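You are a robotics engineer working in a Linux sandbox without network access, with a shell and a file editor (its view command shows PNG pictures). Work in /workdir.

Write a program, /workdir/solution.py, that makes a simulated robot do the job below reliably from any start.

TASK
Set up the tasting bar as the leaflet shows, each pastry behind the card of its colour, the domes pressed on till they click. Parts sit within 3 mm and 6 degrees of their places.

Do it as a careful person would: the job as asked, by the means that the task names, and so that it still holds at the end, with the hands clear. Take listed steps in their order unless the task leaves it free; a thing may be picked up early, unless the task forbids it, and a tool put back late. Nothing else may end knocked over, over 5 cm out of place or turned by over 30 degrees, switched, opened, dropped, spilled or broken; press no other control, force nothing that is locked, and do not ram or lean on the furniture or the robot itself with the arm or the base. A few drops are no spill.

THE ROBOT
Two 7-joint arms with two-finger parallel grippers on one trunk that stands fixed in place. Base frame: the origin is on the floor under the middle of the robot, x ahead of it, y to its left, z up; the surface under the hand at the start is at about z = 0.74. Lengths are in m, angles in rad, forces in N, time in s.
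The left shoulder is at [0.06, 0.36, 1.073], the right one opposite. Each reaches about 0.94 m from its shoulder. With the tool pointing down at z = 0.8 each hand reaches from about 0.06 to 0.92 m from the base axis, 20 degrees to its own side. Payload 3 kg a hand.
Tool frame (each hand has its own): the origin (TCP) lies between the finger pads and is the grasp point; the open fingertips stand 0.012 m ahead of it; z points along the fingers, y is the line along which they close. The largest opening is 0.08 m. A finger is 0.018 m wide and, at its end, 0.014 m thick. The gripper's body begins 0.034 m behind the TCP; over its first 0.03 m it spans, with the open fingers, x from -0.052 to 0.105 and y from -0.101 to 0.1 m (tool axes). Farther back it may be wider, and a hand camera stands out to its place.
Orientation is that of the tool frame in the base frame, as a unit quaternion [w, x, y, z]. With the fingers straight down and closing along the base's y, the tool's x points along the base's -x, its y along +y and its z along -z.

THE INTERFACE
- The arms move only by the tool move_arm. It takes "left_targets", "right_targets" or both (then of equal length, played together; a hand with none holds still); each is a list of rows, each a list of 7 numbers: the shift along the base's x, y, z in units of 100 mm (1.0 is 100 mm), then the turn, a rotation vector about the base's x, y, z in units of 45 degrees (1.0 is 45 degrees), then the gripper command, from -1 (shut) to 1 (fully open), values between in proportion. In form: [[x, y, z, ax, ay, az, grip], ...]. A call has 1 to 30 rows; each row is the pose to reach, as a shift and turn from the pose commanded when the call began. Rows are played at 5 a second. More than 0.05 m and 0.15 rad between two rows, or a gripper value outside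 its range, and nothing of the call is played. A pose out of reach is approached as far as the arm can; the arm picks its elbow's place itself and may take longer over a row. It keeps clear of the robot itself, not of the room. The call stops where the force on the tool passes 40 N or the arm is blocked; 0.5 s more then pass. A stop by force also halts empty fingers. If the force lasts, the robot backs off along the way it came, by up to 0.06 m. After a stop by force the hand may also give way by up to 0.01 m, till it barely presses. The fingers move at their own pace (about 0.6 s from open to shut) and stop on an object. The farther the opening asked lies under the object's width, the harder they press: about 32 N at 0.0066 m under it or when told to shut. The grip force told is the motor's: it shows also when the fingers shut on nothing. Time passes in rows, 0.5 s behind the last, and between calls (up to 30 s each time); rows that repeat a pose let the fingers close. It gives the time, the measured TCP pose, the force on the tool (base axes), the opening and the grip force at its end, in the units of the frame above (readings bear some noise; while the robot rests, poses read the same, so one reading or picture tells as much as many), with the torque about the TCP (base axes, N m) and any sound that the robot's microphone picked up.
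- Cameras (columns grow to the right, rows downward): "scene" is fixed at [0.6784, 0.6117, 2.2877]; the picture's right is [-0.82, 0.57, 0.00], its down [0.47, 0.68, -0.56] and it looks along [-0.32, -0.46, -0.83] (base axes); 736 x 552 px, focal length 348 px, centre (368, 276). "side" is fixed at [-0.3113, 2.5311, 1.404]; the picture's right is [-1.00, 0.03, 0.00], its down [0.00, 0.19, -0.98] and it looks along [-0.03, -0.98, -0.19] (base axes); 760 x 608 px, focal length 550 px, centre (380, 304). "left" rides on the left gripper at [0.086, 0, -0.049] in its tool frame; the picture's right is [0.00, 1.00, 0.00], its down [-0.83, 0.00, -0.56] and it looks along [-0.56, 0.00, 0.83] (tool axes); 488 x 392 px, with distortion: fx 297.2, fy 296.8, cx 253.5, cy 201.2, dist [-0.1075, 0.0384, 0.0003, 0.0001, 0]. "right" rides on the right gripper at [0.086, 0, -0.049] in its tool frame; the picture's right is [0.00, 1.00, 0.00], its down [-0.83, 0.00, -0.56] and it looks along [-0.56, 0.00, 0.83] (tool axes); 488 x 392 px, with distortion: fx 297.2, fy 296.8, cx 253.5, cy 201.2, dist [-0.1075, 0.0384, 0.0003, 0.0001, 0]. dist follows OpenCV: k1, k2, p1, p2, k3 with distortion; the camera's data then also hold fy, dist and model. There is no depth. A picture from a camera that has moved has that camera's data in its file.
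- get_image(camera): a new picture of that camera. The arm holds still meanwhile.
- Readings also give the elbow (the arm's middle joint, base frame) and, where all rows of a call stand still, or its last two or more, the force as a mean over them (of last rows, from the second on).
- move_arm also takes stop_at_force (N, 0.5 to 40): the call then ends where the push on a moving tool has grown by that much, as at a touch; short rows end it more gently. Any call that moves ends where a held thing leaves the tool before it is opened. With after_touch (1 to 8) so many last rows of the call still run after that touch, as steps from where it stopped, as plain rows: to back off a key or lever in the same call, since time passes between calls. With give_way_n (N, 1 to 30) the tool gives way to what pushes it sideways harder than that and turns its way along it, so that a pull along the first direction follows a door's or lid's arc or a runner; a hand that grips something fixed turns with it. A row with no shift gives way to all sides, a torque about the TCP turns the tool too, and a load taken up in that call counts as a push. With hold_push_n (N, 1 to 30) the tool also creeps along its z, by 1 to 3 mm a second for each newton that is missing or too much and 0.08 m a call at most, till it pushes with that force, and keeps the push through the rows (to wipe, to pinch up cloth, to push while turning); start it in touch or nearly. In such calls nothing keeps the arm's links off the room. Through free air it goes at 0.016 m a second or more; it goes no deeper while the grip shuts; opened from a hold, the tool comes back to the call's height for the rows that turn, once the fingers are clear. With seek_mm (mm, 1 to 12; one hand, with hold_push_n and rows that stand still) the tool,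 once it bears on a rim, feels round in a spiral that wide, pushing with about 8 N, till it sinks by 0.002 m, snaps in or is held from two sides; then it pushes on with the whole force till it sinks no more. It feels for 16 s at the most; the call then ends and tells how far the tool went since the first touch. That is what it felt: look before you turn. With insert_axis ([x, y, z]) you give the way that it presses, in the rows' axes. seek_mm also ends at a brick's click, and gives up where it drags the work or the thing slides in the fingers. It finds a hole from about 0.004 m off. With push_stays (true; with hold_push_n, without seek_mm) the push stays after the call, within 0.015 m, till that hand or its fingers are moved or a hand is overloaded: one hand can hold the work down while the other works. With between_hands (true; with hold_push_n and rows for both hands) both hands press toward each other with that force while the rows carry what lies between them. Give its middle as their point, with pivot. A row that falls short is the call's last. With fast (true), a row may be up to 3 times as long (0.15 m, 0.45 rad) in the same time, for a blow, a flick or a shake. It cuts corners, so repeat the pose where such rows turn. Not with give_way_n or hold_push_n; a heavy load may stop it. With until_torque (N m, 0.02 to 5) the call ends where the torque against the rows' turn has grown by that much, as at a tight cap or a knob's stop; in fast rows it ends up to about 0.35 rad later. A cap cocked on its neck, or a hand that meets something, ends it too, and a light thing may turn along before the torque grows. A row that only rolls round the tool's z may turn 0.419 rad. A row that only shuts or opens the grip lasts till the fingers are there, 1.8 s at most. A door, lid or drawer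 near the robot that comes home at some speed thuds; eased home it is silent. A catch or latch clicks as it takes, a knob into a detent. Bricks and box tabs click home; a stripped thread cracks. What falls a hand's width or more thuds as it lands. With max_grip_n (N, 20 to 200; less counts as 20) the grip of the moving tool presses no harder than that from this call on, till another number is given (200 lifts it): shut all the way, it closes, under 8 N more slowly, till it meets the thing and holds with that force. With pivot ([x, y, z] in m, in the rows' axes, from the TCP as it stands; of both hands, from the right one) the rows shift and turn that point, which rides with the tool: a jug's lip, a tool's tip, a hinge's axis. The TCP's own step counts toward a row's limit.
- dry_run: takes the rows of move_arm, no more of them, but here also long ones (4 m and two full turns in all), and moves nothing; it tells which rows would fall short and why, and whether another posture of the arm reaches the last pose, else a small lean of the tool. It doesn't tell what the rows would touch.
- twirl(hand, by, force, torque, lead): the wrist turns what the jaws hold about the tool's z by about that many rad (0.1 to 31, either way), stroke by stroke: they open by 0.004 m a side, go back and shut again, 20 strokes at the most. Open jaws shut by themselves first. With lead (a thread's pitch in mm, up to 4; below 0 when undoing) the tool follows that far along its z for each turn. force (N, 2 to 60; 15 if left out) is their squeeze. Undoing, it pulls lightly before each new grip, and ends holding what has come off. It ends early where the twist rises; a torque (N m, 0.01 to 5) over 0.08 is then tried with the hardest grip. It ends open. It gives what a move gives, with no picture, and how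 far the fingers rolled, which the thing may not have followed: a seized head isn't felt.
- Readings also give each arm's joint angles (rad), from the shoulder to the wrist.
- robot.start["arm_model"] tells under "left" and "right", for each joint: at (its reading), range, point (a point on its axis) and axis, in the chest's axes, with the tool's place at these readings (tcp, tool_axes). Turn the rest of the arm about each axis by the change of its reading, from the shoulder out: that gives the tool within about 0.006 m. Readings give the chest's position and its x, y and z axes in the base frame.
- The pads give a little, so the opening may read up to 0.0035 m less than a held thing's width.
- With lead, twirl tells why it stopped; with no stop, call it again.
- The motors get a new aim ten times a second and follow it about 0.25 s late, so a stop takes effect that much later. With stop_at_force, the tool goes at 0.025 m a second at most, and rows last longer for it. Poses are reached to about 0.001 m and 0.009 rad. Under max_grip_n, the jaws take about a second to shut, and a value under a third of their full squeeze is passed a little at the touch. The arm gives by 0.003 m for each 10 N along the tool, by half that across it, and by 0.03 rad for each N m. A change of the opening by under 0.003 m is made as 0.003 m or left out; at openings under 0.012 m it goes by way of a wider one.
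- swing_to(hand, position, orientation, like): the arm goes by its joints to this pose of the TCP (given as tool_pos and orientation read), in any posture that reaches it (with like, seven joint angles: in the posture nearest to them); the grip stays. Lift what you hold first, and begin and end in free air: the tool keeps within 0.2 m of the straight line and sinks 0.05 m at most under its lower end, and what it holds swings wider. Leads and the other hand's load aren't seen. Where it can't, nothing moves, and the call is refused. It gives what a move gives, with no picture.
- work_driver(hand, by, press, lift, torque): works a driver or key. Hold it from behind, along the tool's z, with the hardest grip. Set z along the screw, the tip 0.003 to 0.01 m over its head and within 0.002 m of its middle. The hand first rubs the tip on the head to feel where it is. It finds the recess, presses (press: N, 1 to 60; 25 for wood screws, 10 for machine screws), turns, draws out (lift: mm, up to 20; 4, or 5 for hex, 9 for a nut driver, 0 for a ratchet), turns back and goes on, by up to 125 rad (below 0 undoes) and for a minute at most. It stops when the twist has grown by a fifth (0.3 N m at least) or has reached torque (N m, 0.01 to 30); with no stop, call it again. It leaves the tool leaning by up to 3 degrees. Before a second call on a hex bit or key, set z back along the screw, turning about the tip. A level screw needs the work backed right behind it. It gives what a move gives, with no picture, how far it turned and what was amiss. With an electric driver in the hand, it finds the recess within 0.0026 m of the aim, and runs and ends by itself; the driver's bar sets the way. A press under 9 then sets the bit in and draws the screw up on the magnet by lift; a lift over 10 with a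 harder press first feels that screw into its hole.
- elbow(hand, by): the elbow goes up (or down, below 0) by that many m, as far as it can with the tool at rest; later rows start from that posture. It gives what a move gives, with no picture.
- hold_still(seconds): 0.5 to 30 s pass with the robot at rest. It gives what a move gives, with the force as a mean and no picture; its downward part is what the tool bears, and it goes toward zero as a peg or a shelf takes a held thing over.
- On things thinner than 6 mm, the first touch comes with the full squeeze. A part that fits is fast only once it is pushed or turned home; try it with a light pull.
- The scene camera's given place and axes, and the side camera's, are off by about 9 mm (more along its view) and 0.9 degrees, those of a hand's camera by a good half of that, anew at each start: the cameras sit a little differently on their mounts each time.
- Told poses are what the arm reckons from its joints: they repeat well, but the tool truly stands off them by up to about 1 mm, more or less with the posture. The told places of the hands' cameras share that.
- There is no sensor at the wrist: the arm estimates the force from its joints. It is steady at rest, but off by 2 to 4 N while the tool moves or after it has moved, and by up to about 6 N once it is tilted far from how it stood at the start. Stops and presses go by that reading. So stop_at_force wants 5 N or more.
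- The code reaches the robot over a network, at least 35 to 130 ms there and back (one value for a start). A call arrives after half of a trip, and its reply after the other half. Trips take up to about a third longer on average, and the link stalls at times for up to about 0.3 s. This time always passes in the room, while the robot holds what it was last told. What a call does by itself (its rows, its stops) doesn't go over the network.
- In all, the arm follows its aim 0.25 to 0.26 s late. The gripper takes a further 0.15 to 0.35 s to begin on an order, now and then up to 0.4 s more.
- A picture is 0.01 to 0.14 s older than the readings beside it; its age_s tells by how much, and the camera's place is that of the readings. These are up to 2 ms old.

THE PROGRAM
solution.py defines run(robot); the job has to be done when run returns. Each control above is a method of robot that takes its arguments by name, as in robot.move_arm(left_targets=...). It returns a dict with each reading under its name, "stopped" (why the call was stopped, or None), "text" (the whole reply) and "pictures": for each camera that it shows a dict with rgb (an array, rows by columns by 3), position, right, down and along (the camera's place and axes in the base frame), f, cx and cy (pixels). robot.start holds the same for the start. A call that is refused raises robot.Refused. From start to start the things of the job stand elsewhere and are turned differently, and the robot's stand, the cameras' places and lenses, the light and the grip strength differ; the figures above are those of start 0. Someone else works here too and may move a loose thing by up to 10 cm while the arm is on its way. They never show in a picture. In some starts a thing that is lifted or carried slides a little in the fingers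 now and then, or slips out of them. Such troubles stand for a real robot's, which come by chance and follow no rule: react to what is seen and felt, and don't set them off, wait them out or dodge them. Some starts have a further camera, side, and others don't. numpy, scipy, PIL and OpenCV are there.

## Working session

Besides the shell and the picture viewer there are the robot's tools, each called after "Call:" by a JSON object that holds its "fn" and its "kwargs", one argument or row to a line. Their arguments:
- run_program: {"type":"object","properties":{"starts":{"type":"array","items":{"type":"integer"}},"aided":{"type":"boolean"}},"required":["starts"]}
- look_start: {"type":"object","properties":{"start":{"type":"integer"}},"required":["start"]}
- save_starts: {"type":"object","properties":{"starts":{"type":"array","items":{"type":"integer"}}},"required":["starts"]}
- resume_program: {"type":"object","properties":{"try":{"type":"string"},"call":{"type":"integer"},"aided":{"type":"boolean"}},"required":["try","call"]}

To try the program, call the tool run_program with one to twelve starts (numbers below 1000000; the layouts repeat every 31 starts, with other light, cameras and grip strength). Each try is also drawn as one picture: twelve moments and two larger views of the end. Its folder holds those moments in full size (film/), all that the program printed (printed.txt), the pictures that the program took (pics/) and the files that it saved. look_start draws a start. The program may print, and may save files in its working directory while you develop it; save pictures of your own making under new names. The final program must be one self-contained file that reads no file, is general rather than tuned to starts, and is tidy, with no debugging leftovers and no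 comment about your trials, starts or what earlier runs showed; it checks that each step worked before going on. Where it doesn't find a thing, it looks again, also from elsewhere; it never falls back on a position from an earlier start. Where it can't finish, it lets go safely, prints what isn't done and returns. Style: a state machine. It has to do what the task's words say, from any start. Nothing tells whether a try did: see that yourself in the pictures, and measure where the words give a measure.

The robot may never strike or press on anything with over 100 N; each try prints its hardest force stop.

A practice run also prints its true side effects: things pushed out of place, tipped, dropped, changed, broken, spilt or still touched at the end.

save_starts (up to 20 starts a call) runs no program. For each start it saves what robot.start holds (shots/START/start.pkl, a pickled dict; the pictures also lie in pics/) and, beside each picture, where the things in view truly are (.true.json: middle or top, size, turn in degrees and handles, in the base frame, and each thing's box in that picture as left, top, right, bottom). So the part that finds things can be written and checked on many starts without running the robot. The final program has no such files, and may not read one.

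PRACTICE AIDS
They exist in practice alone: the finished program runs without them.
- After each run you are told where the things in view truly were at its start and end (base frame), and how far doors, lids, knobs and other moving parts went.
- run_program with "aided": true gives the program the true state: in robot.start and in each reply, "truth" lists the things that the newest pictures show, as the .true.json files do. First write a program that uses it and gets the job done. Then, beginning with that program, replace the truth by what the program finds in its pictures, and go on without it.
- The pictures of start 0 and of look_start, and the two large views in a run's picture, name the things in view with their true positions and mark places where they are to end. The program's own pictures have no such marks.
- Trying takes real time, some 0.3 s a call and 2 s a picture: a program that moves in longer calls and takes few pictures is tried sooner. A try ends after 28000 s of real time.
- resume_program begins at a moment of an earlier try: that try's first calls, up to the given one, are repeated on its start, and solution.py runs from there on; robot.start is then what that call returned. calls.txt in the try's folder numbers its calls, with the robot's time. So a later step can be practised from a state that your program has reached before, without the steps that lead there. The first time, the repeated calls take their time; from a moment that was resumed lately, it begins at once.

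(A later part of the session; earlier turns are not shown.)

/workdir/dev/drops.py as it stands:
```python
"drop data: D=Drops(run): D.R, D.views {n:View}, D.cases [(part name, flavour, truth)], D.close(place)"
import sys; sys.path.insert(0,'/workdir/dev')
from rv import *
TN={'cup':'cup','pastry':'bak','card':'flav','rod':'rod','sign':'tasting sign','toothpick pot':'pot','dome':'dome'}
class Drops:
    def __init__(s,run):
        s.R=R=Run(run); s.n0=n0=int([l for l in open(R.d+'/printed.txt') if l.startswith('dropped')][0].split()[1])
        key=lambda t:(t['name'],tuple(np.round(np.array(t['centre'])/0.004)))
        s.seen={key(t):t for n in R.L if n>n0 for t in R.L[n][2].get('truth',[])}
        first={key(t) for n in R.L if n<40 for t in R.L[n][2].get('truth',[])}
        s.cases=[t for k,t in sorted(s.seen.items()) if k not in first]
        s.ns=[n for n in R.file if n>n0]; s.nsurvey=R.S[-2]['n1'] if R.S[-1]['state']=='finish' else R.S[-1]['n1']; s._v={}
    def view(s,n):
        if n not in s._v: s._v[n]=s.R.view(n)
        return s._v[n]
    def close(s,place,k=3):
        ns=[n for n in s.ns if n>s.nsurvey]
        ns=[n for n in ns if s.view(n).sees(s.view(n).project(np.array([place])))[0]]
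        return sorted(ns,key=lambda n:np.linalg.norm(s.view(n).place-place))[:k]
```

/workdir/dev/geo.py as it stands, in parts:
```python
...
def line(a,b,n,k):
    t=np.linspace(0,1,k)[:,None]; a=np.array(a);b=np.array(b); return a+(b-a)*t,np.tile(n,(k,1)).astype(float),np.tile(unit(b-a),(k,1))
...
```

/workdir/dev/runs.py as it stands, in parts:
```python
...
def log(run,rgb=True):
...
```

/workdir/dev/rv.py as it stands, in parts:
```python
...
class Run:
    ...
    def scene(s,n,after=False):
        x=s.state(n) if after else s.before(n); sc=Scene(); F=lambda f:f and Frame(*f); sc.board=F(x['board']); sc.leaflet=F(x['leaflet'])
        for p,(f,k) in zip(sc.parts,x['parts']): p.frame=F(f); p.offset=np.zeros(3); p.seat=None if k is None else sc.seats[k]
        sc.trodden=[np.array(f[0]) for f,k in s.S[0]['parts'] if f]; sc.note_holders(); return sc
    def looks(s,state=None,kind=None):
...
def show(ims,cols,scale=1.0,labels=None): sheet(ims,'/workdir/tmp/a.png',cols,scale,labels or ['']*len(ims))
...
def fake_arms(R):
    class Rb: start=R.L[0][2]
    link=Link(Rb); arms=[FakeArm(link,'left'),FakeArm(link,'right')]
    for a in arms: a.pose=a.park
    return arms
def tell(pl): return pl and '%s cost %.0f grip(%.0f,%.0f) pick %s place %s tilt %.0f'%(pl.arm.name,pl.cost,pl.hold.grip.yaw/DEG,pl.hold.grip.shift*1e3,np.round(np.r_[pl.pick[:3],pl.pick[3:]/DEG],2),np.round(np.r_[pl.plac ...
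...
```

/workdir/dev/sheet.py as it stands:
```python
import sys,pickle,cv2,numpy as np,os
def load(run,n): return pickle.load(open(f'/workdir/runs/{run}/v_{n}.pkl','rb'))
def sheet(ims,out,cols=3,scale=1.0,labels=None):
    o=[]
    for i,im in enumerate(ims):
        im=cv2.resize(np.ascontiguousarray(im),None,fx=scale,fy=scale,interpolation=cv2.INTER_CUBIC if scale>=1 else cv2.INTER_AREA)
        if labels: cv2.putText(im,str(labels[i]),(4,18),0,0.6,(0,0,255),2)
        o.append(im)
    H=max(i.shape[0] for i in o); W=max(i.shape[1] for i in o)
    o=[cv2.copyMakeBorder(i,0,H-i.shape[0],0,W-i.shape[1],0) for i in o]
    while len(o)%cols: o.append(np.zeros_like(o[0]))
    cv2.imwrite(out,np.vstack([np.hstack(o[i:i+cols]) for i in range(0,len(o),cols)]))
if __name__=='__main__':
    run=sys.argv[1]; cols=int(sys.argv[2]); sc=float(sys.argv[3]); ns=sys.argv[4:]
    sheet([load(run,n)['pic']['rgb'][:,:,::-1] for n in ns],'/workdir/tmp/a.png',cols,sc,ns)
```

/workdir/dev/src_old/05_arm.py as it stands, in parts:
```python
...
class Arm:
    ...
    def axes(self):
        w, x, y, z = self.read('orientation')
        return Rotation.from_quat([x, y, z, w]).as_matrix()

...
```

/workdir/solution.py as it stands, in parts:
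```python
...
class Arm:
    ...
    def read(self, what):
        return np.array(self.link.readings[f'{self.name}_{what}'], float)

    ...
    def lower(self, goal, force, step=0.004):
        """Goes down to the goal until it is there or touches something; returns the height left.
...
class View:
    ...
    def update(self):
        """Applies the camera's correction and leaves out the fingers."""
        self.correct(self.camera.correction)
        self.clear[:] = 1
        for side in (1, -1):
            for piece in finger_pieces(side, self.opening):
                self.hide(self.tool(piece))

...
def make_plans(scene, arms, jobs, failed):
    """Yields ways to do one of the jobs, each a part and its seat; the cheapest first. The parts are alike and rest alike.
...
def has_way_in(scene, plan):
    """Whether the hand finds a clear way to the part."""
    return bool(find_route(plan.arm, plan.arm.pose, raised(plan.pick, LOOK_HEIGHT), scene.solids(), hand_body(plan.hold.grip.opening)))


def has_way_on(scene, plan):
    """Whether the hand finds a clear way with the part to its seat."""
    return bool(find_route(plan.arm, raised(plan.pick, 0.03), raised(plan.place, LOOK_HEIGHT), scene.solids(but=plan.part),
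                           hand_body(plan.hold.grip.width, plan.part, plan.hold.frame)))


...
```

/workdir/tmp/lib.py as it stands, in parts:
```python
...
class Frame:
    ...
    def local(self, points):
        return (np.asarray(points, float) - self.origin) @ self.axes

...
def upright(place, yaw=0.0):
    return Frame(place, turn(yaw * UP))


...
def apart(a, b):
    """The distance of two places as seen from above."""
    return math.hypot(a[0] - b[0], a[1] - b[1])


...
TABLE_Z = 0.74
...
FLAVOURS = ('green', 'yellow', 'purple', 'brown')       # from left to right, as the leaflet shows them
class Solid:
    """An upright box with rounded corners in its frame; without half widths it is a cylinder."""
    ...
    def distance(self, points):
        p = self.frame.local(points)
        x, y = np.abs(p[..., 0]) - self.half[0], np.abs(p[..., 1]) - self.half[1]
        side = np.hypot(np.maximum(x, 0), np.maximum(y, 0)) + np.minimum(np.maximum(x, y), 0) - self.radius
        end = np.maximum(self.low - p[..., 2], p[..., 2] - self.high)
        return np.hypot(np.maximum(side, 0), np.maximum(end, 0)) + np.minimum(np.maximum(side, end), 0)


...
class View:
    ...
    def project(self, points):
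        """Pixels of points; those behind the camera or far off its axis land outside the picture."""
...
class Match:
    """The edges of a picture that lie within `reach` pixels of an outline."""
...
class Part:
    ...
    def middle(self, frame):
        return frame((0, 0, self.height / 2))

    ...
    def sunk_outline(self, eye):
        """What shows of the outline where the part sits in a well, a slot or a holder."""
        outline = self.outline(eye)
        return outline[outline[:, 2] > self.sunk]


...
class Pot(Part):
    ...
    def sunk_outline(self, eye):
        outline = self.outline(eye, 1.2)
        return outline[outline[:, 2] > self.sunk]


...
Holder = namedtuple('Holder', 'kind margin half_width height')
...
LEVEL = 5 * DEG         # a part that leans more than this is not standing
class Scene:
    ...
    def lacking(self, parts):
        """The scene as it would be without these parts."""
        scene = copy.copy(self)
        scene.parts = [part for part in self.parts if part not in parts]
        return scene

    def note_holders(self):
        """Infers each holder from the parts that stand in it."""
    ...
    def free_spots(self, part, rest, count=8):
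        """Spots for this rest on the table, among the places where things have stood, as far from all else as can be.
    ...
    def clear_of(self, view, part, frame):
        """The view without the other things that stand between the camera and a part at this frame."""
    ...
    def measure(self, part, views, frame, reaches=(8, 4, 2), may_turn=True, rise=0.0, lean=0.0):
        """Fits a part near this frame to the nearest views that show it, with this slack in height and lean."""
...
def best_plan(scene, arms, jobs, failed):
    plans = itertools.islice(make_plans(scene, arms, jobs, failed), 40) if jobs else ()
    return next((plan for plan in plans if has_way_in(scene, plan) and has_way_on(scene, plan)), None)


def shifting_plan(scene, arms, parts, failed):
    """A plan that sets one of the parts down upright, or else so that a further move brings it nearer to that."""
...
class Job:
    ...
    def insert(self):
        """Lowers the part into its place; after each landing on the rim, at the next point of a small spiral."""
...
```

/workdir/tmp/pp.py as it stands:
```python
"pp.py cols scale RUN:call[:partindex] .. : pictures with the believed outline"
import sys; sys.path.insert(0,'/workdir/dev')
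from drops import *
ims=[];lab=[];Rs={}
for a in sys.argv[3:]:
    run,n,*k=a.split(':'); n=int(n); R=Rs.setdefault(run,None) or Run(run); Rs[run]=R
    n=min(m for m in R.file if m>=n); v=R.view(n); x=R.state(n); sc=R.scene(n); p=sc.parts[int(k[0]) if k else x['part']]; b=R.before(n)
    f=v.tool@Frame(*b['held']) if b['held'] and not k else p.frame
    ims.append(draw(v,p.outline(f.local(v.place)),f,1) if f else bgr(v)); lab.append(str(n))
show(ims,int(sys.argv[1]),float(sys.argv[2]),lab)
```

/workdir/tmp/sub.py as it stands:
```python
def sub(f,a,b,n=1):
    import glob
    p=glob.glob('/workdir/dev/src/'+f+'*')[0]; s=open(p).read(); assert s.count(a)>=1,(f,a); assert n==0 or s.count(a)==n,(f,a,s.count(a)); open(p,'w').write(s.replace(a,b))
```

View /workdir/tmp/a.png

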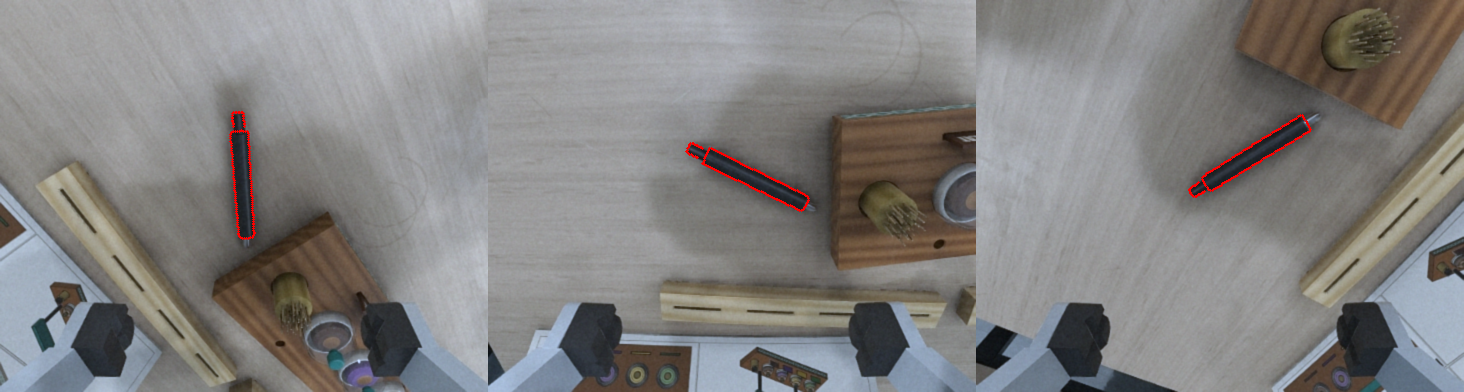

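```bash
cd /workdir; cat > tmp/q.py <<'E'
import sys,time; sys.path.insert(0,'/workdir/dev')
from drops import *
R=Run('049_start123')
sc=R.scene(790,True); sc.holders=R.scene(R.S[0]['n1'],True).holders
p=[p for p in sc.parts if isinstance(p,Rod) and not p.seat][0]; p.is_askew=True
arms=fake_arms(R)
t=time.time(); print(tell(shifting_plan(sc,arms,[p],[])),time.time()-t)
spots=sc.free_spots(p,p.rests[1]); print([(np.round(p.middle(s.frame)[:2],2).tolist(),round(s.cost,1)) for s in spots[::4]])
print('up',[(np.round(s.frame.origin,2).tolist(),round(s.cost,1)) for s in sc.free_spots(p,p.rests[0])])
print(tell(best_plan(sc,arms,[(p,s) for s in spots],[])))
for s in spots:
    m=copy.copy(p); m.frame=s.frame; af=sc.lacking([p]); af.parts.append(m)
    a=best_plan(sc,arms,[(p,s)],[]); b=best_plan(af,arms,[(m,x) for x in af.free_spots(m,m.rests[0])],[])
    print(np.round(p.middle(s.frame)[:2],2),np.round(s.frame.axes[:2,2]),a and (a.arm.name,round(a.cost)),b and (b.arm.name,round(b.cost)))
print(np.round(np.array(sc.trodden)[:,:2],2).tolist())
E
python3 tmp/q.py | cut -c1-400
```

```text
right cost 26 grip(0,-20) pick [ 0.64 -0.33  0.76 62.75 20.    0.  ] place [  0.6   -0.27   0.86  86.42 -70.    -0.  ] tilt 0 2.0866706371307373
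[([0.54, 0.42], 0.0), ([0.42, -0.44], 0.0), ([0.58, 0.36], 0.0), ([0.52, -0.48], 0.0), ([0.52, 0.32], 0.0), ([0.4, -0.32], np.float64(1.9)), ([0.62, 0.3], np.float64(2.7)), ([0.58, -0.44], np.float64(3.2))]
up [([0.54, 0.42, 0.74], 0.0), ([0.42, -0.44, 0.74], 0.0), ([0.58, 0.36, 0.74], 0.0), ([0.52, -0.48, 0.74], 0.0), ([0.52, 0.32, 0.74], 0.0), ([0.4, -0.32, 0.74], 0.0), ([0.62, 0.3, 0.74], 0.0), ([0.58, -0.44, 0.74], 0.0), ([0.55, 0.11, 0.77], 8.0), ([0.65, 0.12, 0.77], 8.0), ([0.6, -0.26, 0.77], 8.0), ([0.69, -0.25, 0.77], 8.0)]
right cost 10 grip(0,-35) pick [  0.64  -0.31   0.75  62.75 -10.     0.  ] place [  0.52  -0.44   0.75  90.   -10.     0.  ] tilt 90
[0.54 0.42] [1. 0.] None ('left', 9)
[0.54 0.42] [0. 1.] None ('left', 9)
[0.54 0.42] [-1.  0.] None None
[0.54 0.42] [-0. -1.] None ('left', 9)
[ 0.42 -0.44] [1. 0.] ('right', 13) ('right', 8)
[ 0.42 -0.44] [0. 1.] ('right', 11) ('right', 9)
[ 0.42 -0.44] [-1.  0.] ('right', 12) None
[ 0.42 -0.44] [-0. -1.] ('right', 14) ('right', 9)
[0.58 0.36] [1. 0.] None ('left', 9)
[0.58 0.36] [0. 1.] None ('left', 9)
[0.58 0.36] [-1.  0.] None ('right', 28)
[0.58 0.36] [-0. -1.] None ('left', 9)
[ 0.52 -0.48] [1. 0.] ('right', 12) ('right', 9)
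[ 0.52 -0.48] [0. 1.] ('right', 10) ('right', 9)
[ 0.52 -0.48] [-1.  0.] ('right', 12) None
[ 0.52 -0.48] [-0. -1.] ('right', 12) ('right', 9)
[0.52 0.32] [1. 0.] ('right', 20) ('left', 9)
[0.52 0.32] [0. 1.] ('right', 18) ('left', 9)
[0.52 0.32] [-1.  0.] ('right', 17) ('right', 13)
[0.52 0.32] [-0. -1.] None ('left', 9)
[ 0.4  -0.32] [1. 0.] ('right', 15) ('right', 9)
[ 0.4  -0.32] [0. 1.] ('right', 17) ('right', 9)
[ 0.4  -0.32] [-1.  0.] ('right', 13) ('left', 17)
[ 0.4  -0.32] [-0. -1.] ('right', 16) ('right', 9)
[0.62 0.3 ] [1. 0.] ('right', 33) ('left', 9)
[0.62 0.3 ] [0. 1.] None ('left', 9)
[0.62 0.3 ] [-1.  0.] None ('left', 13)
[0.62 0.3 ] [-0. -1.] None ('left', 9)
[ 0.58 -0.44] [1. 0.] ('right', 14) ('right', 9)
[ 0.58 -0.44] [0. 1.] ('right', 13) ('right', 9)
[ 0.58 -0.44] [-1.  0.] ('right', 14) ('right', 23)
[ 0.58 -0.44] [-0. -1.] ('right', 15) ('right', 9)
[[0.39, 0.03], [0.49, -0.09], [0.48, 0.1], [0.55, 0.28], [0.69, 0.31], [0.54, 0.43], [0.81, 0.16], [0.83, 0.28], [0.8, 0.1], [0.82, 0.22], [0.4, -0.45], [0.64, -0.52], [0.67, -0.36], [0.44, -0.17], [0.78, 0.01], [0.78, -0.06], [0.78, -0.24], [0.77, -0.4], [0.79, -0.16], [0.78, -0.32]]
```

```bash
cd /workdir; cat dev/smoke.py; cat dev/logger.py | cut -c1-220
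```

```text
"smoke.py RUN [calls]: replays a logged run's replies to solution.py while the calls match; catches crashes before a batch"
import sys,runpy,os; sys.path.insert(0,'/workdir/dev')
from runs import *
run=sys.argv[1]; most=int(sys.argv[2]) if sys.argv[2:] else 10**6; L=list(log(run,False))
fs=iter(sorted([f for f in glob.glob(f'/workdir/runs/{run}/pix/*.png') if not os.path.basename(f).startswith('000')],key=lambda f:int(os.path.basename(f).split('_')[0])))
class End(BaseException): pass
class Rb:
    start=L[0][3]; i=0
    class Refused(Exception): pass
    def __getattr__(s,name):
        def f(**kw):
            Rb.i+=1
            if Rb.i>=min(most,len(L)): raise End('end')
            n,nm,k,r=L[Rb.i]
            if nm!=name or k.get('camera')!=kw.get('camera'): raise End(f'call {n}: {name} instead of {nm}')
            if nm=='get_image': r['pictures'][k['camera']]['rgb']=cv2.imread(next(fs))[:,:,::-1].copy()
            return r
        return f
os.makedirs('/workdir/tmp/smoke',exist_ok=True); os.chdir('/workdir/tmp/smoke')
try: runpy.run_path('/workdir/solution.py')['run'](Rb()); print('returned after',Rb.i)
except End as e: print(e,Rb.i)
print(' '.join(sorted({l.split()[2] for l in open('trace.txt')})))


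import pickle as _pk
class _Logged:
    def __init__(s,robot):
        s._r=robot; s.start=robot.start; s.Refused=robot.Refused; s._f=open('log.pkl','wb'); s.n=0; s._put('start',{},robot.start); s.t=0
    def _put(s,name,kw,r):
        r=dict(r); r['pictures']={c:{k:v for k,v in p.items() if k!='rgb'} for c,p in r.get('pictures',{}).items()}
        s.t=r.get('t',getattr(s,'t',0))
        _pk.dump((s.n,name,kw,r),s._f); s._f.flush()
    def __getattr__(s,name):
        def f(**kw):
            r=getattr(s._r,name)(**kw); s.n+=1; s._put(name,kw,r); return r
        return f
_run=run
def run(robot):
    global LOG,measure_held
    LOG=_Logged(robot); tr=open('trace.txt','w'); notes=[]; mm=lambda v:','.join('%.1f'%(x*1e3) for x in v); fr=open('scenes.pkl','wb')
    def wrapped(name):
        f=getattr(Job,name)
        def g(self):
            n=LOG.n; notes.clear()
            try: r=f(self)
            except Exception:
                import traceback; print('!!CRASH',traceback.format_exc()); raise
            p=self.plan
            if name=='choose' and p: notes.append('cost %.0f yaw %.0f>%.0f pitch %.0f %s'%(p.cost,p.pick[3]/DEG,p.place[3]/DEG,p.pick[4]/DEG,type(p.seat).__name__))
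            if name=='survey': notes[:]=[x for x in notes if x.startswith('R')]+['missing '+','.join(str(q) for q in self.scene.parts if not q.frame)]
            print(n,'%.0f'%LOG.t,name,'>',r.name,str(self.part).replace(' ','_'),self.arm and self.arm.name[0],*notes,file=tr,flush=True)
            F=lambda f:f and (f.origin,f.axes); sc=self.scene
            _pk.dump(dict(n0=n,n1=LOG.n,state=name,next=r.name,part=self.part and sc.parts.index(self.part),board=F(sc.board),leaflet=F(sc.leaflet),held=F(self.held),goal=self.goal,
                     seat=sc.seats.index(self.seat) if self.seat in sc.seats else None,parts=[(F(q.frame),q.seat and sc.seats.index(q.seat)) for q in sc.parts],
                     cams={a.name:a.camera and (F(a.camera.seat),a.camera.correction,a.camera.table_tint) for a in self.arms}),fr); fr.flush()
            return r
        setattr(Job,name,g)
    if 'Job' in globals():
        for st in State:
            if st.name!='DONE': wrapped(st.name.lower())
        mb,mh,ms,cb,lo,fa=Scene.measure_board,measure_held,Scene.measure,globals()['calibrate'],Arm.lower,Job.fail
        def mb2(self,view,board,seat,load):
            f=mb(self,view,board,seat,load); notes.append('B(%s %.2f %d)'%(mm(self.board.local(f.frame(seat.frame.origin))[:2]-seat.frame.origin[:2]),f.share,f.count)); return f
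        def mh2(view,part,held,*a):
            f=mh(view,part,held,*a); lv=upright(view.tool.origin,tool_pose(view.tool,0)[3]); o=view.tool@held; rv=cv2.Rodrigues(lv.axes.T@f.frame.axes@o.axes.T@lv.axes)[0][:,0]/DEG
            notes.append('H(%s p%.1f y%.1f %.2f %d)'%(mm((lv.local(f.frame.origin)-lv.local(o.origin))[::2]),rv[1],rv[2],f.share,f.count)); return f
        def ms2(self,part,views,frame,*a,**k):
            f=ms(self,part,views,frame,*a,**k)
            if len(views)==1 and f.share>.3 or part.seat: notes.append('%s(%s %.2f %d)'%('R'+part.name[:2] if part.seat else 'M',mm((f.frame.origin-frame.origin)[:2]),f.share,f.count))
            return f
        def cb2(views,coarse):
            f=cb(views,coarse); notes.append('Rcal(%.2f %d)'%(f.share,f.count)); return f
        def lo2(self,goal,force,step=0.004):
            h=lo(self,goal,force,step)
            if h>.0012: notes.append('left%.1f'%(h*1e3))
            return h
        def fa2(self,what): notes.append('!!'+what); return fa(self,what)
        Scene.measure_board,measure_held,Scene.measure,Arm.lower,Job.fail=mb2,mh2,ms2,lo2,fa2; globals()['calibrate']=cb2
    _run(LOG)
```

```bash
cd /workdir; cat > dev/replay.py <<'E'
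"replay(run, call, state): the live Job of the run's own program at the first such state at or after that call; G = its globals"
import sys,os; sys.path.insert(0,'/workdir/dev')
from runs import *
def replay(run,call,state='choose',src=None):
    L=list(log(run,False))
    fs=iter(sorted([f for f in glob.glob(f'/workdir/runs/{run}/pix/*.png') if not os.path.basename(f).startswith('000')],key=lambda f:int(os.path.basename(f).split('_')[0])))
    class End(BaseException): pass
    class Rb:
        start=L[0][3]; i=0
        class Refused(Exception): pass
        def __getattr__(s,name):
            def f(**kw):
                Rb.i+=1; n,nm,k,r=L[Rb.i]
                assert nm==name,(n,nm,name)
                if nm=='get_image': r['pictures'][k['camera']]['rgb']=cv2.imread(next(fs))[:,:,::-1].copy()
                return r
            return f
    G={'__name__':'sol'}; exec(open(src or f'/workdir/runs/{run}/solution.py').read().split('import pickle as _pk')[0],G)
    job=G['Job'](Rb()); st=G['State'].SURVEY
    while not (Rb.i>=call and st.name.lower()==state): st=getattr(job,st.name.lower())()
    return job,G
E
cat > tmp/q.py <<'E'
import sys,time; sys.path.insert(0,'/workdir/dev')
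from replay import *
job,G=replay('049_start123',732); globals().update(G); sc=job.scene; arms=job.arms
for p in sc.parts:
    if isinstance(p,Rod): print(p.frame.origin,p.is_askew,job.tries[p],p.frame.tilt)
p=[p for p in sc.parts if isinstance(p,Rod) and p.is_askew][0]
print([np.round(a.pose,2) for a in arms])
print(shifting_plan(sc,arms,[p],job.failed_plans))
for rest in p.rests:
    spots=sc.free_spots(p,rest); pl=list(itertools.islice(make_plans(sc,arms,[(p,s) for s in spots],[]),10)); print(len(spots),len(pl),[(has_way_in(sc,x),has_way_on(sc,x)) for x in pl])
print([(h.kind.name,np.round(s.frame.origin,2),np.round(s.half,2)) for h,s in sc.holders.items()])
E
python3 tmp/q.py 2>&1 | cut -c1-400
```

```text
dome: slipped out
rod: slipped out
[0.77943552 0.00530999 0.748     ] False 0 0.0
[ 0.59826125 -0.40243724  0.748     ] True 2 1.5707963267948966
[array([ 0.42,  0.48,  1.12,  0.  ,  0.26, -0.  ]), array([ 0.61, -0.36,  0.94,  1.05,  0.17,  0.  ])]
None
12 0 []
32 0 []
[('pastry', array([0.81, 0.19, 0.74]), array([0.14, 0.04])), ('card', array([ 0.78, -0.28,  0.74]), array([0.17, 0.02])), ('rod', array([ 0.69, -0.2 ,  0.74]), array([0.25, 0.02]))]
```

```bash
cd /workdir; cat > tmp/e.py <<'E'
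from sub import sub
sub('30',"""Holder = namedtuple('Holder', 'kind margin half_width height')
HOLDERS = (Holder(Pastry, 0.045, 0.036, 0.009), Holder(Card, 0.045, 0.016, 0.023), Holder(Rod, 0.022, 0.018, 0.025))
""","""Holder = namedtuple('Holder', 'kind row_length half height')
HOLDERS = (Holder(Pastry, 0.18, (0.135, 0.036), 0.009), Holder(Card, 0.24, (0.165, 0.016), 0.023), Holder(Rod, 0.07, (0.057, 0.018), 0.025))
""")
sub('30','''        """Infers each holder from the parts that stand in it."""
        for holder in HOLDERS:
            places = [part.frame.origin for part in self.parts if isinstance(part, holder.kind) and part.frame
                      and abs(part.frame.origin[2] - TABLE_Z - part.stands_at) < 0.001]
            old = self.holders.get(holder)
            if len(places) > 1 and (old is None or old.distance(np.array(places)).max() > 0):
                a, b = max(itertools.combinations(places, 2), key=lambda pair: apart(*pair))
                frame = upright((*(a + b)[:2] / 2, TABLE_Z), math.atan2(b[1] - a[1], b[0] - a[0]))
                self.holders[holder] = Solid(frame, (apart(a, b) / 2 + holder.margin, holder.half_width), 0.0, 0.0, holder.height)
''','''        """Infers each holder from the ends of the row of parts that stand in it."""
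        for holder in HOLDERS:
            places = [part.frame.origin for part in self.parts if isinstance(part, holder.kind) and part.frame
                      and not part.is_askew and abs(part.frame.origin[2] - TABLE_Z - part.stands_at) < 0.001]
            for a, b in itertools.combinations(places, 2):
                if abs(apart(a, b) - holder.row_length) < 0.008 and holder not in self.holders:
                    frame = upright((*(a + b)[:2] / 2, TABLE_Z), math.atan2(b[1] - a[1], b[0] - a[0]))
                    self.holders[holder] = Solid(frame, holder.half, 0.0, 0.0, holder.height)
''')
E
(cd tmp; python3 e.py); python3 - <<'E'
import re
p='/workdir/dev/rv.py'; s=open(p).read()
s=s.replace("""        for p,(f,k) in zip(sc.parts,x['parts']): p.frame=F(f); p.offset=np.zeros(3); p.seat=None if k is None else sc.seats[k]
        sc.trodden=[np.array(f[0]) for f,k in s.S[0]['parts'] if f]; sc.note_holders(); return sc""","""        for y in (s.S[0],x):
            for p,(f,k) in zip(sc.parts,y['parts']): p.frame=F(f); p.offset=np.zeros(3); p.seat=None if k is None else sc.seats[k]; p.is_askew=bool(p.frame and p.frame.tilt>LEVEL)
            sc.note_holders()
        sc.trodden=[np.array(f[0]) for f,k in s.S[0]['parts'] if f]; return sc""")
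open(p,'w').write(s)
E
python3 - <<'E'
import sys; sys.path.insert(0,'/workdir/dev')
from rv import *
for run in sorted(os.listdir('/workdir/runs')):
    if run[:3] in('042','048','049'):
        R=Run(run); sc=R.scene(R.S[0]['n1'],True); print(len(sc.holders),[round(1e3*(max(apart(a.frame.origin,b.frame.origin) for a in sc.parts for b in sc.parts if a.frame and b.frame and isinstance(a,h.kind) and isinstance(b,h.kind))-h.row_length)) for h in HOLDERS],end=' ')
E
echo; awk '$1>=500 && $1<=660 || $1>=825' runs/049_start122/trace.txt | cut -c1-150
```

```text
3 [0, 1, 1] 3 [0, 1, 0] 3 [0, 0, 0] 3 [0, 1, -1] 3 [0, 1, 0] 3 [-1, 0, 0] 3 [-1, 0, 0] 3 [0, 2, 0] 3 [0, 0, 0] 3 [0, 0, 0] 3 [0, 0, 0] 3 [0, 0, 0] 3 [0, 0, 0] 3 [0, 0, 0] 3 [0, 0, 0] 3 [0, 0, 0] 3 [0, 1, 0] 3 [0, -1, 1] 3 [0, -1, 0] 3 [0, 1, -1] 3 [-1, 1, 0] 3 [0, 0, 0] 3 [1, 0, 0] 3 [1, 1, 0] 
503 698 carry > AIM green_card r
505 701 aim > INSERT green_card r H(0.1,-0.0 p-0.2 y-0.0 0.99 134) B(1.2,0.6 0.98 119) H(-0.1,0.0 p0.2 y-0.1 1.00 136) B(0.8,1.1 0.96 64)
509 707 insert > RELEASE green_card r left21.3
513 710 release > CHECK green_card r
515 710 check > CHOOSE green_card r B(1.2,0.3 0.97 113) M(2.8,0.6 0.75 80)
516 710 choose > APPROACH yellow_card r cost 7 yaw 0>3 pitch -10 Seat
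516 716 approach > GRASP yellow_card r M(0.7,-1.3 0.92 97)
520 723 grasp > SURVEY yellow_card r M(5.7,0.6 0.76 77) !!not between the fingers
524 786 survey > CHOOSE yellow_card r Rdo(0.8,0.6 0.83 130) Rdo(1.0,0.7 0.91 139) Rdo(1.0,-0.6 0.88 138) Rdo(1.0,-0.1 0.99 88) Rca(3.2,0.4 0.86 237) m
578 786 choose > APPROACH yellow_card r cost 8 yaw -4>183 pitch 0 Seat
578 821 approach > CHOOSE yellow_card r M(-4.3,1.9 0.53 57) M(-0.6,-1.0 0.62 66)
582 821 choose > APPROACH yellow_card r cost 8 yaw -3>183 pitch 0 Seat
582 823 approach > GRASP yellow_card r M(-0.2,-0.0 0.56 60) M(-2.2,-2.0 0.56 61) M(-0.4,-0.9 0.34 19)
585 830 grasp > SURVEY yellow_card r !!not between the fingers
589 893 survey > CHOOSE yellow_card r Rdo(0.9,0.4 0.85 133) Rdo(1.0,0.7 0.95 145) Rdo(1.0,-0.8 0.86 134) Rdo(1.0,0.3 0.98 88) Rca(3.1,0.5 0.85 234) mi
643 893 choose > APPROACH brown_card r cost 7 yaw -2>3 pitch -10 Seat
643 928 approach > GRASP brown_card r M(0.1,0.1 0.99 105)
647 937 grasp > CARRY brown_card r M(1.3,0.1 0.89 91) H(0.6,0.1 p-3.4 y0.1 0.91 124)
654 941 carry > AIM brown_card r
656 944 aim > INSERT brown_card r H(0.0,0.0 p0.0 y0.0 0.91 124) B(0.9,0.7 0.98 153) H(-0.2,0.0 p0.1 y-0.3 0.92 126) B(0.3,0.6 0.96 88)
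660 950 insert > RELEASE brown_card r left22.8
832 1202 grasp > SURVEY sign r M(1.1,-2.0 0.78 102) H(0.0,0.0 p0.0 y0.0 0.31 31) !!slipped out
840 1265 survey > CHOOSE sign r Rto(0.7,0.8 0.84 80) Rdo(0.5,0.5 0.91 132) Rdo(1.0,1.0 0.77 95) Rdo(0.5,-0.6 0.98 156) Rdo(1.2,0.2 0.96 97) Rro(-0.1,0
894 1265 choose > APPROACH sign l cost 3 yaw -66>-87 pitch 0 Seat
894 1305 approach > GRASP sign l M(0.3,-1.2 0.99 230)
900 1315 grasp > CARRY sign l M(-0.2,0.2 0.83 105) H(0.2,-0.4 p0.5 y0.2 0.98 98)
907 1318 carry > AIM sign l
909 1322 aim > PUT_BACK sign l H(0.0,0.0 p0.0 y0.0 0.90 91) B(-1.8,0.3 0.96 49) H(0.0,0.1 p-0.1 y-0.1 1.00 99) B(-4.0,0.6 0.89 47) !!the board is not 
913 1322 put_back > CARRY sign l
913 1326 carry > AIM sign l
915 1330 aim > INSERT sign l H(0.0,0.0 p0.0 y0.0 0.99 98) H(0.0,0.0 p0.0 y0.0 1.00 101)
919 1336 insert > RELEASE sign l left18.4
922 1339 release > CHECK sign l
924 1339 check > SURVEY sign l M(0.5,0.5 0.96 220)
925 1394 survey > CHOOSE sign l Rto(0.6,0.7 0.94 135) Rdo(0.8,0.9 0.79 122) Rdo(1.2,1.0 0.89 136) Rdo(1.0,-0.4 0.83 129) Rdo(1.3,0.4 1.00 87) Rro(0.2,
970 1394 choose > APPROACH sign l cost 6 yaw -65>-87 pitch 0 Seat
970 1409 approach > GRASP sign l M(-0.5,-0.9 0.93 213)
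977 1418 grasp > CARRY sign l M(0.8,-1.0 0.71 91) H(-0.2,-0.6 p0.7 y0.0 0.78 79)
984 1421 carry > AIM sign l
986 1425 aim > INSERT sign l H(-0.1,-0.2 p0.2 y0.0 0.86 87) B(-1.0,1.2 0.96 48) H(0.1,0.2 p-0.3 y0.1 0.91 91) B(-3.7,0.9 0.87 45)
990 1431 insert > AIM sign l left32.5
994 1431 aim > INSERT sign l H(-0.0,-0.0 p0.0 y0.1 0.90 90) B(-3.1,0.6 0.90 47)
995 1437 insert > AIM sign l left32.5
999 1437 aim > INSERT sign l H(-0.3,-0.3 p0.4 y0.1 0.91 92) B(-3.1,0.7 0.83 43)
1000 1444 insert > RELEASE sign l left17.8
1003 1447 release > CHECK sign l
1005 1447 check > CHOOSE sign l B(-3.3,0.2 0.92 48) M(-0.4,-2.7 0.78 184)
1006 1447 choose > SURVEY sign l cost 6 yaw -65>-87 pitch 0 Seat
1006 1503 survey > CHOOSE sign l Rsi(0.4,-0.3 0.84 572) Rto(0.5,0.6 0.90 129) Rdo(1.0,0.7 0.81 126) Rdo(1.2,0.8 0.90 137) Rdo(1.1,-0.5 0.87 135) Rdo(1
1051 1503 choose > FINISH sign l cost 6 yaw -65>-87 pitch 0 Seat
1051 1511 finish > DONE sign l
```

```bash
cd /workdir; python3 tmp/pp.py 4 1.0 049_start122:520 049_start122:522 049_start122:582 049_start122:587 049_start122:910 049_start122:912 049_start122:990 049_start122:1005; python3 tmp/tt.py 049_start122 "yellow fl" 515 590 | cut -c1-150 | head -8;  python3 tmp/tt.py 049_start122 "board" 1 1050 | cut -c1-150 | head; python3 tmp/tt.py 049_start122 "tasting sign" 800 1050 | cut -c1-150 | head -20
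```

```text
Traceback (most recent call last):
  File "/workdir/tmp/tt.py", line 7, in <module>
    x=R.state(n); sc=R.scene(n,True); p=sc.parts[x['part']] if x['part'] is not None and str(sc.parts[x['part']])==name else next(q for q in sc.parts if str(q)==name)
                                                                                                                             ~~~~^^^^^^^^^^^^^^^^^^^^^^^^^^^^^^^^^^^^^
StopIteration
Traceback (most recent call last):
  File "/workdir/tmp/tt.py", line 7, in <module>
    x=R.state(n); sc=R.scene(n,True); p=sc.parts[x['part']] if x['part'] is not None and str(sc.parts[x['part']])==name else next(q for q in sc.parts if str(q)==name)
                                                                                                                             ~~~~^^^^^^^^^^^^^^^^^^^^^^^^^^^^^^^^^^^^^
StopIteration
Traceback (most recent call last):
  File "/workdir/tmp/tt.py", line 7, in <module>
    x=R.state(n); sc=R.scene(n,True); p=sc.parts[x['part']] if x['part'] is not None and str(sc.parts[x['part']])==name else next(q for q in sc.parts if str(q)==name)
                                                                                                                             ~~~~^^^^^^^^^^^^^^^^^^^^^^^^^^^^^^^^^^^^^
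StopIteration
```

View /workdir/tmp/a.png

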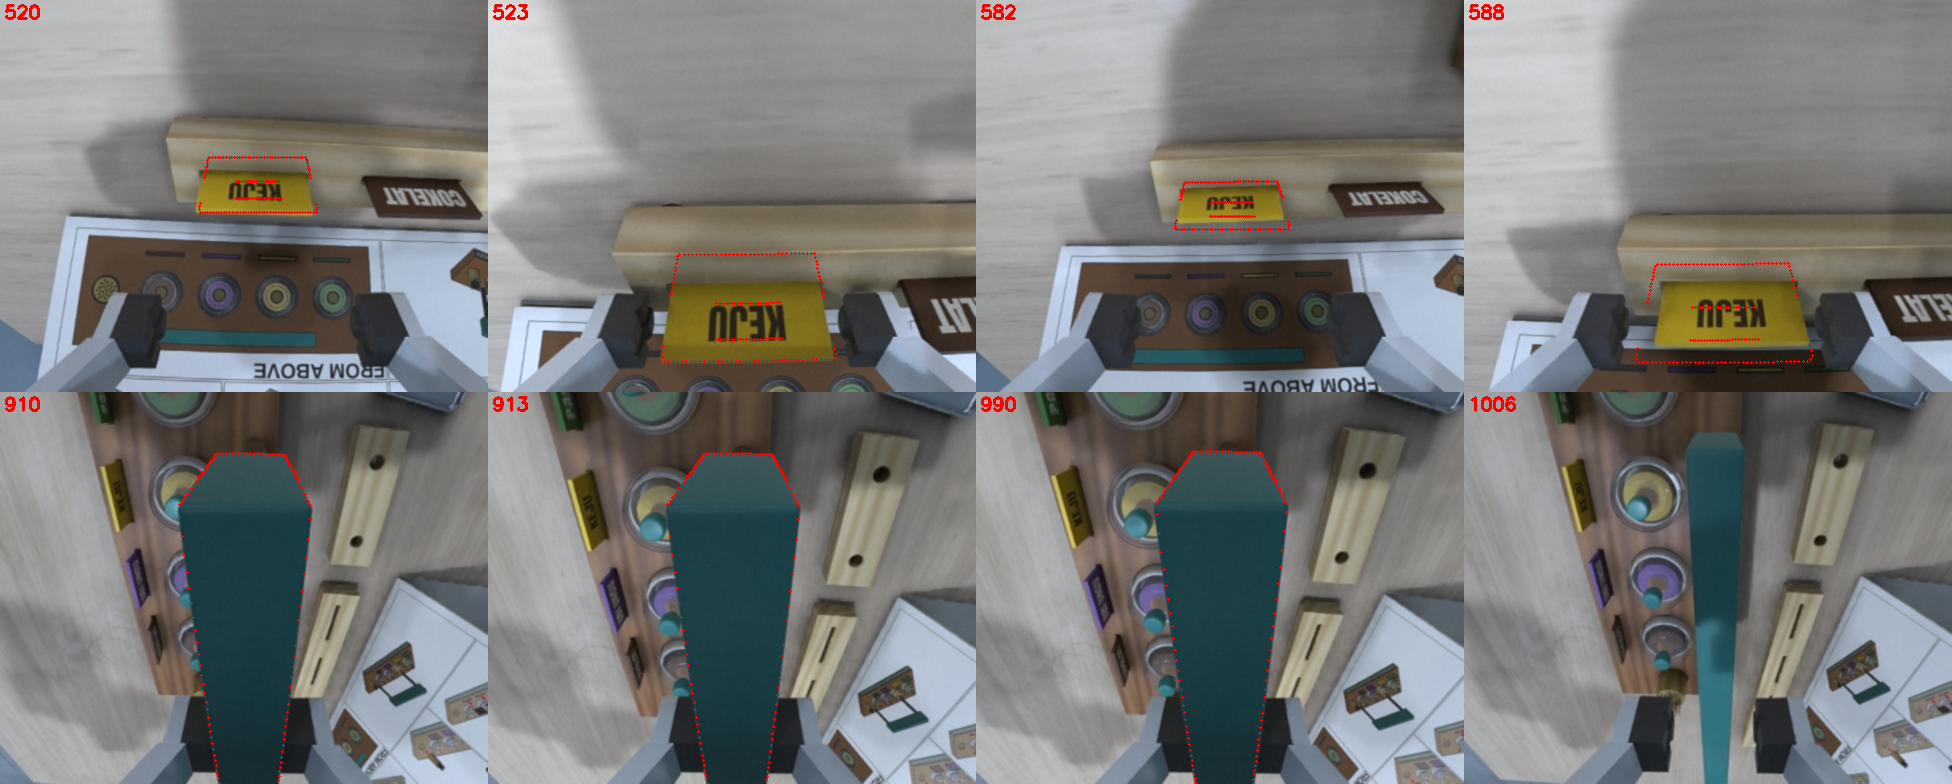

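```bash
cd /workdir; grep -n "^def fit_body" -A48 dev/src/15_edges.py | cut -d- -f2- | cut -c1-180; cat > tmp/q.py <<'E'
import sys; sys.path.insert(0,'/workdir/dev')
from drops import *
for run in sorted(os.listdir('/workdir/runs')):
  if run[:3] in('042','049'):
    R=Run(run); o=[]
    for x in R.S:
        if x['state']=='grasp' and x['part']>=16:
            n=min(m for m in R.file if m>x['n0']); v=R.view(n); sc=R.scene(n); p=sc.parts[x['part']]
            if p.is_askew: continue
            f=sc.measure(p,[v],p.frame,may_turn=False,rise=.0005); d=(f.frame.origin-p.frame.origin)*1e3; s=np.sign(p.frame.origin[0]-v.place[0])
            o.append('%s(%.1f,%.1f %.2f)'%(p.flavour[0],d[0]*s,d[2],f.share))
    print(run[1:3],run[9:],*o)
E
python3 tmp/q.py
```

```text
97:def fit_body(views, shape, frame, slack, reaches=(8, 4, 2), about=None):
    """Fits a body's outline to the views; the slack is given in the axes `about` (by default its own).

    Returns its frame, and the share and count of the edge points that fit, out of those that are seen.
    """
    about = about or frame
    held, change, slack = about.inverse() @ frame, np.zeros(6), np.array(slack, float)
    for reach in reaches:
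        frame = about.moved(change) @ held
        matches = [Match(view, shape(frame.local(view.place)), frame, reach) for view in views]

        def misses(trial):
            trial_frame = about.moved(trial) @ held
            return np.concatenate([match.misses(trial_frame) for match in matches])

        change = solve(misses, change, slack, reach)
    count, seen = int(np.sum(np.abs(misses(change)) < 1.2)), sum(match.seen for match in matches)
    return Fit(about.moved(change) @ held, count / max(1, seen), count, seen)


# ---------------------------------------------------------------- spotting things by their colour
# A patch is a rounded rectangle at some height that a colour test fills, with a rim round it that it leaves empty.

Patch = namedtuple('Patch', 'test height half radius rim')


def level_map(views, test, grid, z):
    """On the level z: 1 where the views pass the test, -1 where they fail it, 0 where none sees the place."""
    points = np.dstack([*grid, np.full(grid[0].shape, z)])
    total, weights = np.zeros(grid[0].shape), np.zeros(grid[0].shape)
    for view in views:
        distance2 = np.sum((points - view.place) ** 2, axis=2)
        near = distance2 < 0.7 ** 2
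        pixels = view.project(points[near])
        weight = view.sees(pixels) / distance2[near] ** 2
        total[near] += weight * (2 * sample(test(view).astype(np.float32), pixels) - 1)
        weights[near] += weight
    return (total / np.maximum(weights, 1e-9)).astype(np.float32)


def spot(views, patches, level, window, step, yaw_step, least, most):
    """Scores and coarse frames of up to `most` bodies that stand on the level, best first; window is (centre, half width)."""
    spans = [WORK_X, WORK_Y] if window is None else [(c - window[1], c + window[1]) for c in window[0][:2]]
    grid = np.meshgrid(*[np.arange(*span, step) for span in spans], indexing='ij')
    maps = [level_map(views, patch.test, grid, level + patch.height) for patch in patches]
    yaws = np.arange(0, math.pi, yaw_step) if yaw_step else [0.0]
    best, best_yaw = np.full(grid[0].shape, -1.0), np.zeros(grid[0].shape)
    for yaw in yaws:
        scores = []
42 32 b(0.9,-0.3 0.91) p(1.1,-0.4 0.72) g(0.5,-0.5 0.91) y(3.8,-1.9 0.80)
42 34 p(0.4,0.1 0.82) g(0.0,0.3 0.92) b(0.2,0.2 0.76) y(5.1,-1.7 0.80) y(0.5,0.0 0.93)
42 36 b(0.5,-0.4 0.87) g(0.5,-0.2 0.93) y(3.2,-1.5 0.77) p(0.5,-0.2 0.75)
42 53 g(-0.3,1.1 0.93) y(1.1,0.7 0.70) b(0.1,1.1 0.95) p(0.1,1.4 0.75)
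42 54 p(0.6,-0.3 0.73) b(0.5,0.2 0.84) y(1.8,-0.1 0.82) g(0.5,0.1 0.98)
42 59 b(0.9,0.1 0.82) p(4.7,-1.1 0.87) g(-0.3,0.4 0.97) y(0.7,0.2 0.90)
49 100 b(3.8,-1.4 0.85) g(0.6,-0.4 0.98) y(3.4,-1.4 0.59) p(0.3,-0.0 0.75)
49 101 g(0.2,0.3 0.96) y(4.4,-1.7 0.62) b(-0.2,0.5 0.77) p(-0.0,0.6 0.75)
49 103 g(0.2,-0.2 0.99) y(2.9,-0.7 0.82) p(0.4,-0.2 0.82) b(0.3,-0.1 0.97)
49 104 g(1.4,0.1 0.93) b(0.4,-0.0 0.76) y(1.1,-0.2 0.67) p(0.6,-0.1 0.68)
49 105 b(0.5,0.5 0.80) y(1.2,0.2 0.73) g(0.4,-0.1 0.94) p(0.5,0.1 0.77)
49 106 g(1.0,-0.3 0.98) y(3.0,-1.2 0.51) p(0.5,-0.5 0.80) b(0.6,-0.2 0.88)
49 112 b(0.5,-0.2 0.89) y(2.6,-1.1 0.70) g(0.3,-0.0 0.99) p(-0.2,-0.2 0.68)
49 114 b(0.9,0.1 0.82) g(0.6,0.1 0.99) y(0.5,-0.2 0.73) p(-0.1,-0.0 0.93)
49 117 g(0.1,0.9 0.97) b(0.1,0.9 0.95) y(1.0,0.4 0.87) p(0.0,0.9 0.75)
49 120 b(1.0,-0.0 0.82) y(1.6,-0.5 0.85) g(1.0,-0.1 0.97) p(0.1,-0.4 0.79)
49 122 g(0.4,0.3 0.96) y(5.7,-1.9 0.76) y(3.1,0.2 0.22) b(1.3,0.3 0.89) y(0.2,-0.3 0.92) p(0.4,0.2 0.75)
49 123 g(-0.6,0.9 0.99) y(0.8,0.6 0.78) b(2.0,-0.1 0.62) p(0.3,0.8 0.75)
```

```bash
cd /workdir; sed -n 1,96p dev/src/15_edges.py | cut -c1-180
```

```text
# ---------------------------------------------------------------- fitting outlines to pictures
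# An outline is an array with a row per edge point: place, outward normal, tangent, and the mix of (red, green, blue)
# that rises outward across the edge. The tangent's length tells over how many pixels to each side the edge is averaged.

LIGHTER = np.array([1, 1, 1]) / 3


def edge_line(a, b, normal, count, mix, spread=1.0):
    a, b = np.array(a, float), np.array(b, float)
    places = a + (b - a) * np.linspace(0, 1, count)[:, None]
    return np.hstack([places, np.tile(np.r_[normal, spread * unit(b - a), mix], (count, 1))])


def edge_ring(centre, radius, count, mix):
    angle = np.arange(count) * 2 * math.pi / count
    out = np.c_[np.cos(angle), np.sin(angle), 0 * angle]
    return np.hstack([np.array(centre) + radius * out, out, np.cross(UP, out), np.tile(mix, (count, 1))])


def revolved(profile, count=32):
    """The corner points of a round body, from (radius, height) pairs."""
    return np.vstack([edge_ring((0, 0, z), radius, count, LIGHTER)[:, :3] for radius, z in profile])


def silhouette(points, eye, count, mix):
    """The outline of the convex body with these corner points, as seen from the eye."""
    look = unit(points.mean(axis=0) - eye)
    right = unit(np.cross(look, (0.3, 0.1, 1.0)))
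    flat = (points - eye) @ np.c_[right, np.cross(look, right)] / ((points - eye) @ look)[:, None]
    order = cv2.convexHull((flat * 1000).astype(np.float32), returnPoints=False).ravel()
    order = np.r_[order, order[0]]
    run = np.r_[0, np.cumsum(np.linalg.norm(np.diff(flat[order], axis=0), axis=1))]
    at = np.interp((np.arange(count) + 0.5) / count * run[-1], run, np.arange(len(run)))
    a, b = points[order[at.astype(int)]], points[order[at.astype(int) + 1]]
    places = a + (b - a) * (at % 1)[:, None]
    normals = unit(np.cross(b - a, places - eye))
    normals *= np.sign(np.sum(normals * (places - points.mean(axis=0)), axis=1))[:, None]
    return np.hstack([places, normals, unit(np.cross(places - eye, normals)), np.tile(mix, (count, 1))])


def facing(outline, eye):
    """How far each edge's normal points toward the eye, from -1 to 1."""
    return np.sum(unit(eye - outline[:, :3]) * outline[:, 3:6], axis=1)


class Match:
    """The edges of a picture that lie within `reach` pixels of an outline."""

    def __init__(self, view, outline, frame, reach, colour=None):
        pixels = view.project(frame(outline[:, :3]))
        along = unit(view.project(frame(outline[:, :3] + outline[:, 6:9] * 1e-4)) - pixels)
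        across = np.c_[-along[:, 1], along[:, 0]]
        outward = view.project(frame(outline[:, :3] + outline[:, 3:6] * 1e-4)) - pixels
        across *= np.where(np.sum(outward * across, axis=1) < 0, -1, 1)[:, None]
        offsets = np.arange(-reach - 1, reach + 1.01, 0.5)
        scan = pixels[:, None] + offsets[:, None] * across[:, None]
        image = view.colour if colour is None else colour
        spread = along * np.linalg.norm(outline[:, 6:9], axis=1, keepdims=True)
        profile = sum(sample(image, scan + k * spread[:, None]) for k in (-1, 0, 1)) / 3
        level = np.sum(profile * outline[:, None, 9:], axis=2) / (0.15 + profile.mean(axis=(1, 2)))[:, None]
        slope = level[:, 2:] - level[:, :-2]
        peak, row = 1 + np.argmax(slope[:, 1:-1], axis=1), np.arange(len(outline))
        before, top, after = slope[row, peak - 1], slope[row, peak], slope[row, peak + 1]
        fine = np.clip(0.5 * (before - after) / np.minimum(before - 2 * top + after, -1e-9), -1, 1)
        found = pixels + (offsets[peak + 1] + 0.5 * fine)[:, None] * across
        visible = view.sees if colour is None else view.inside
        seen = visible(pixels) & visible(found)
        good = seen & (top > 0.03) & (top >= before) & (top >= after)
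        self.view, self.seen = view, int(seen.sum())
        self.points, self.found, self.across = outline[good, :3], found[good], across[good]

    def misses(self, frame):
        return np.sum((self.view.project(frame(self.points)) - self.found) * self.across, axis=1)


def solve(misses, start, slack, reach):
    """Robust least squares over the unknowns that have some slack; the slack also ties them to zero."""
    free, scale = np.flatnonzero(slack), max(0.6, reach / 4)

    def after(step):
        unknowns = start.copy()
        unknowns[free] += step * slack[free]
        return unknowns

    def residuals(step):
        e = misses(after(step))
        return np.r_[np.sign(e) * scale * np.sqrt(np.log1p((e / scale) ** 2)), after(step)[free] / slack[free]]

    return after(least_squares(residuals, np.zeros(len(free)), ftol=1e-4, x_scale=1.0, max_nfev=25).x)


Fit = namedtuple('Fit', 'frame share count seen')
```

```bash
cd /workdir; cat > tmp/q.py <<'E'
import sys; sys.path.insert(0,'/workdir/dev')
from drops import *
ims=[]
for run,fl in (('049_start122','yellow'),('049_start101','yellow'),('049_start100','brown'),('042_start59','purple')):
    R=Run(run)
    x=next(x for x in R.S if x['state']=='grasp' and x['part']==16+FLAVOURS.index(fl))
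    n=min(m for m in R.file if m>x['n0']); v=R.view(n); sc=R.scene(n); p=sc.parts[x['part']]
    v2=sc.clear_of(v,p,p.frame); m=Match(v2,p.sunk_outline(p.frame.local(v.place)),p.frame,8)
    c=v.project(p.middle(p.frame)[None])[0].astype(int); o=np.array([c[0]-110,c[1]-50]); im=cv2.resize(bgr(v)[o[1]:o[1]+130,o[0]:o[0]+220],None,fx=4,fy=4)
    for a,b in zip(v.project(p.frame(m.points)),m.found):
        cv2.line(im,tuple(((a-o+.5)*4).astype(int)),tuple(((b-o+.5)*4).astype(int)),(0,0,255),1); cv2.circle(im,tuple(((b-o+.5)*4).astype(int)),2,(255,255,0),-1)
    ims.append(im)
show(ims,2,1.0)
E
python3 tmp/q.py
```

```text
(no output)
```

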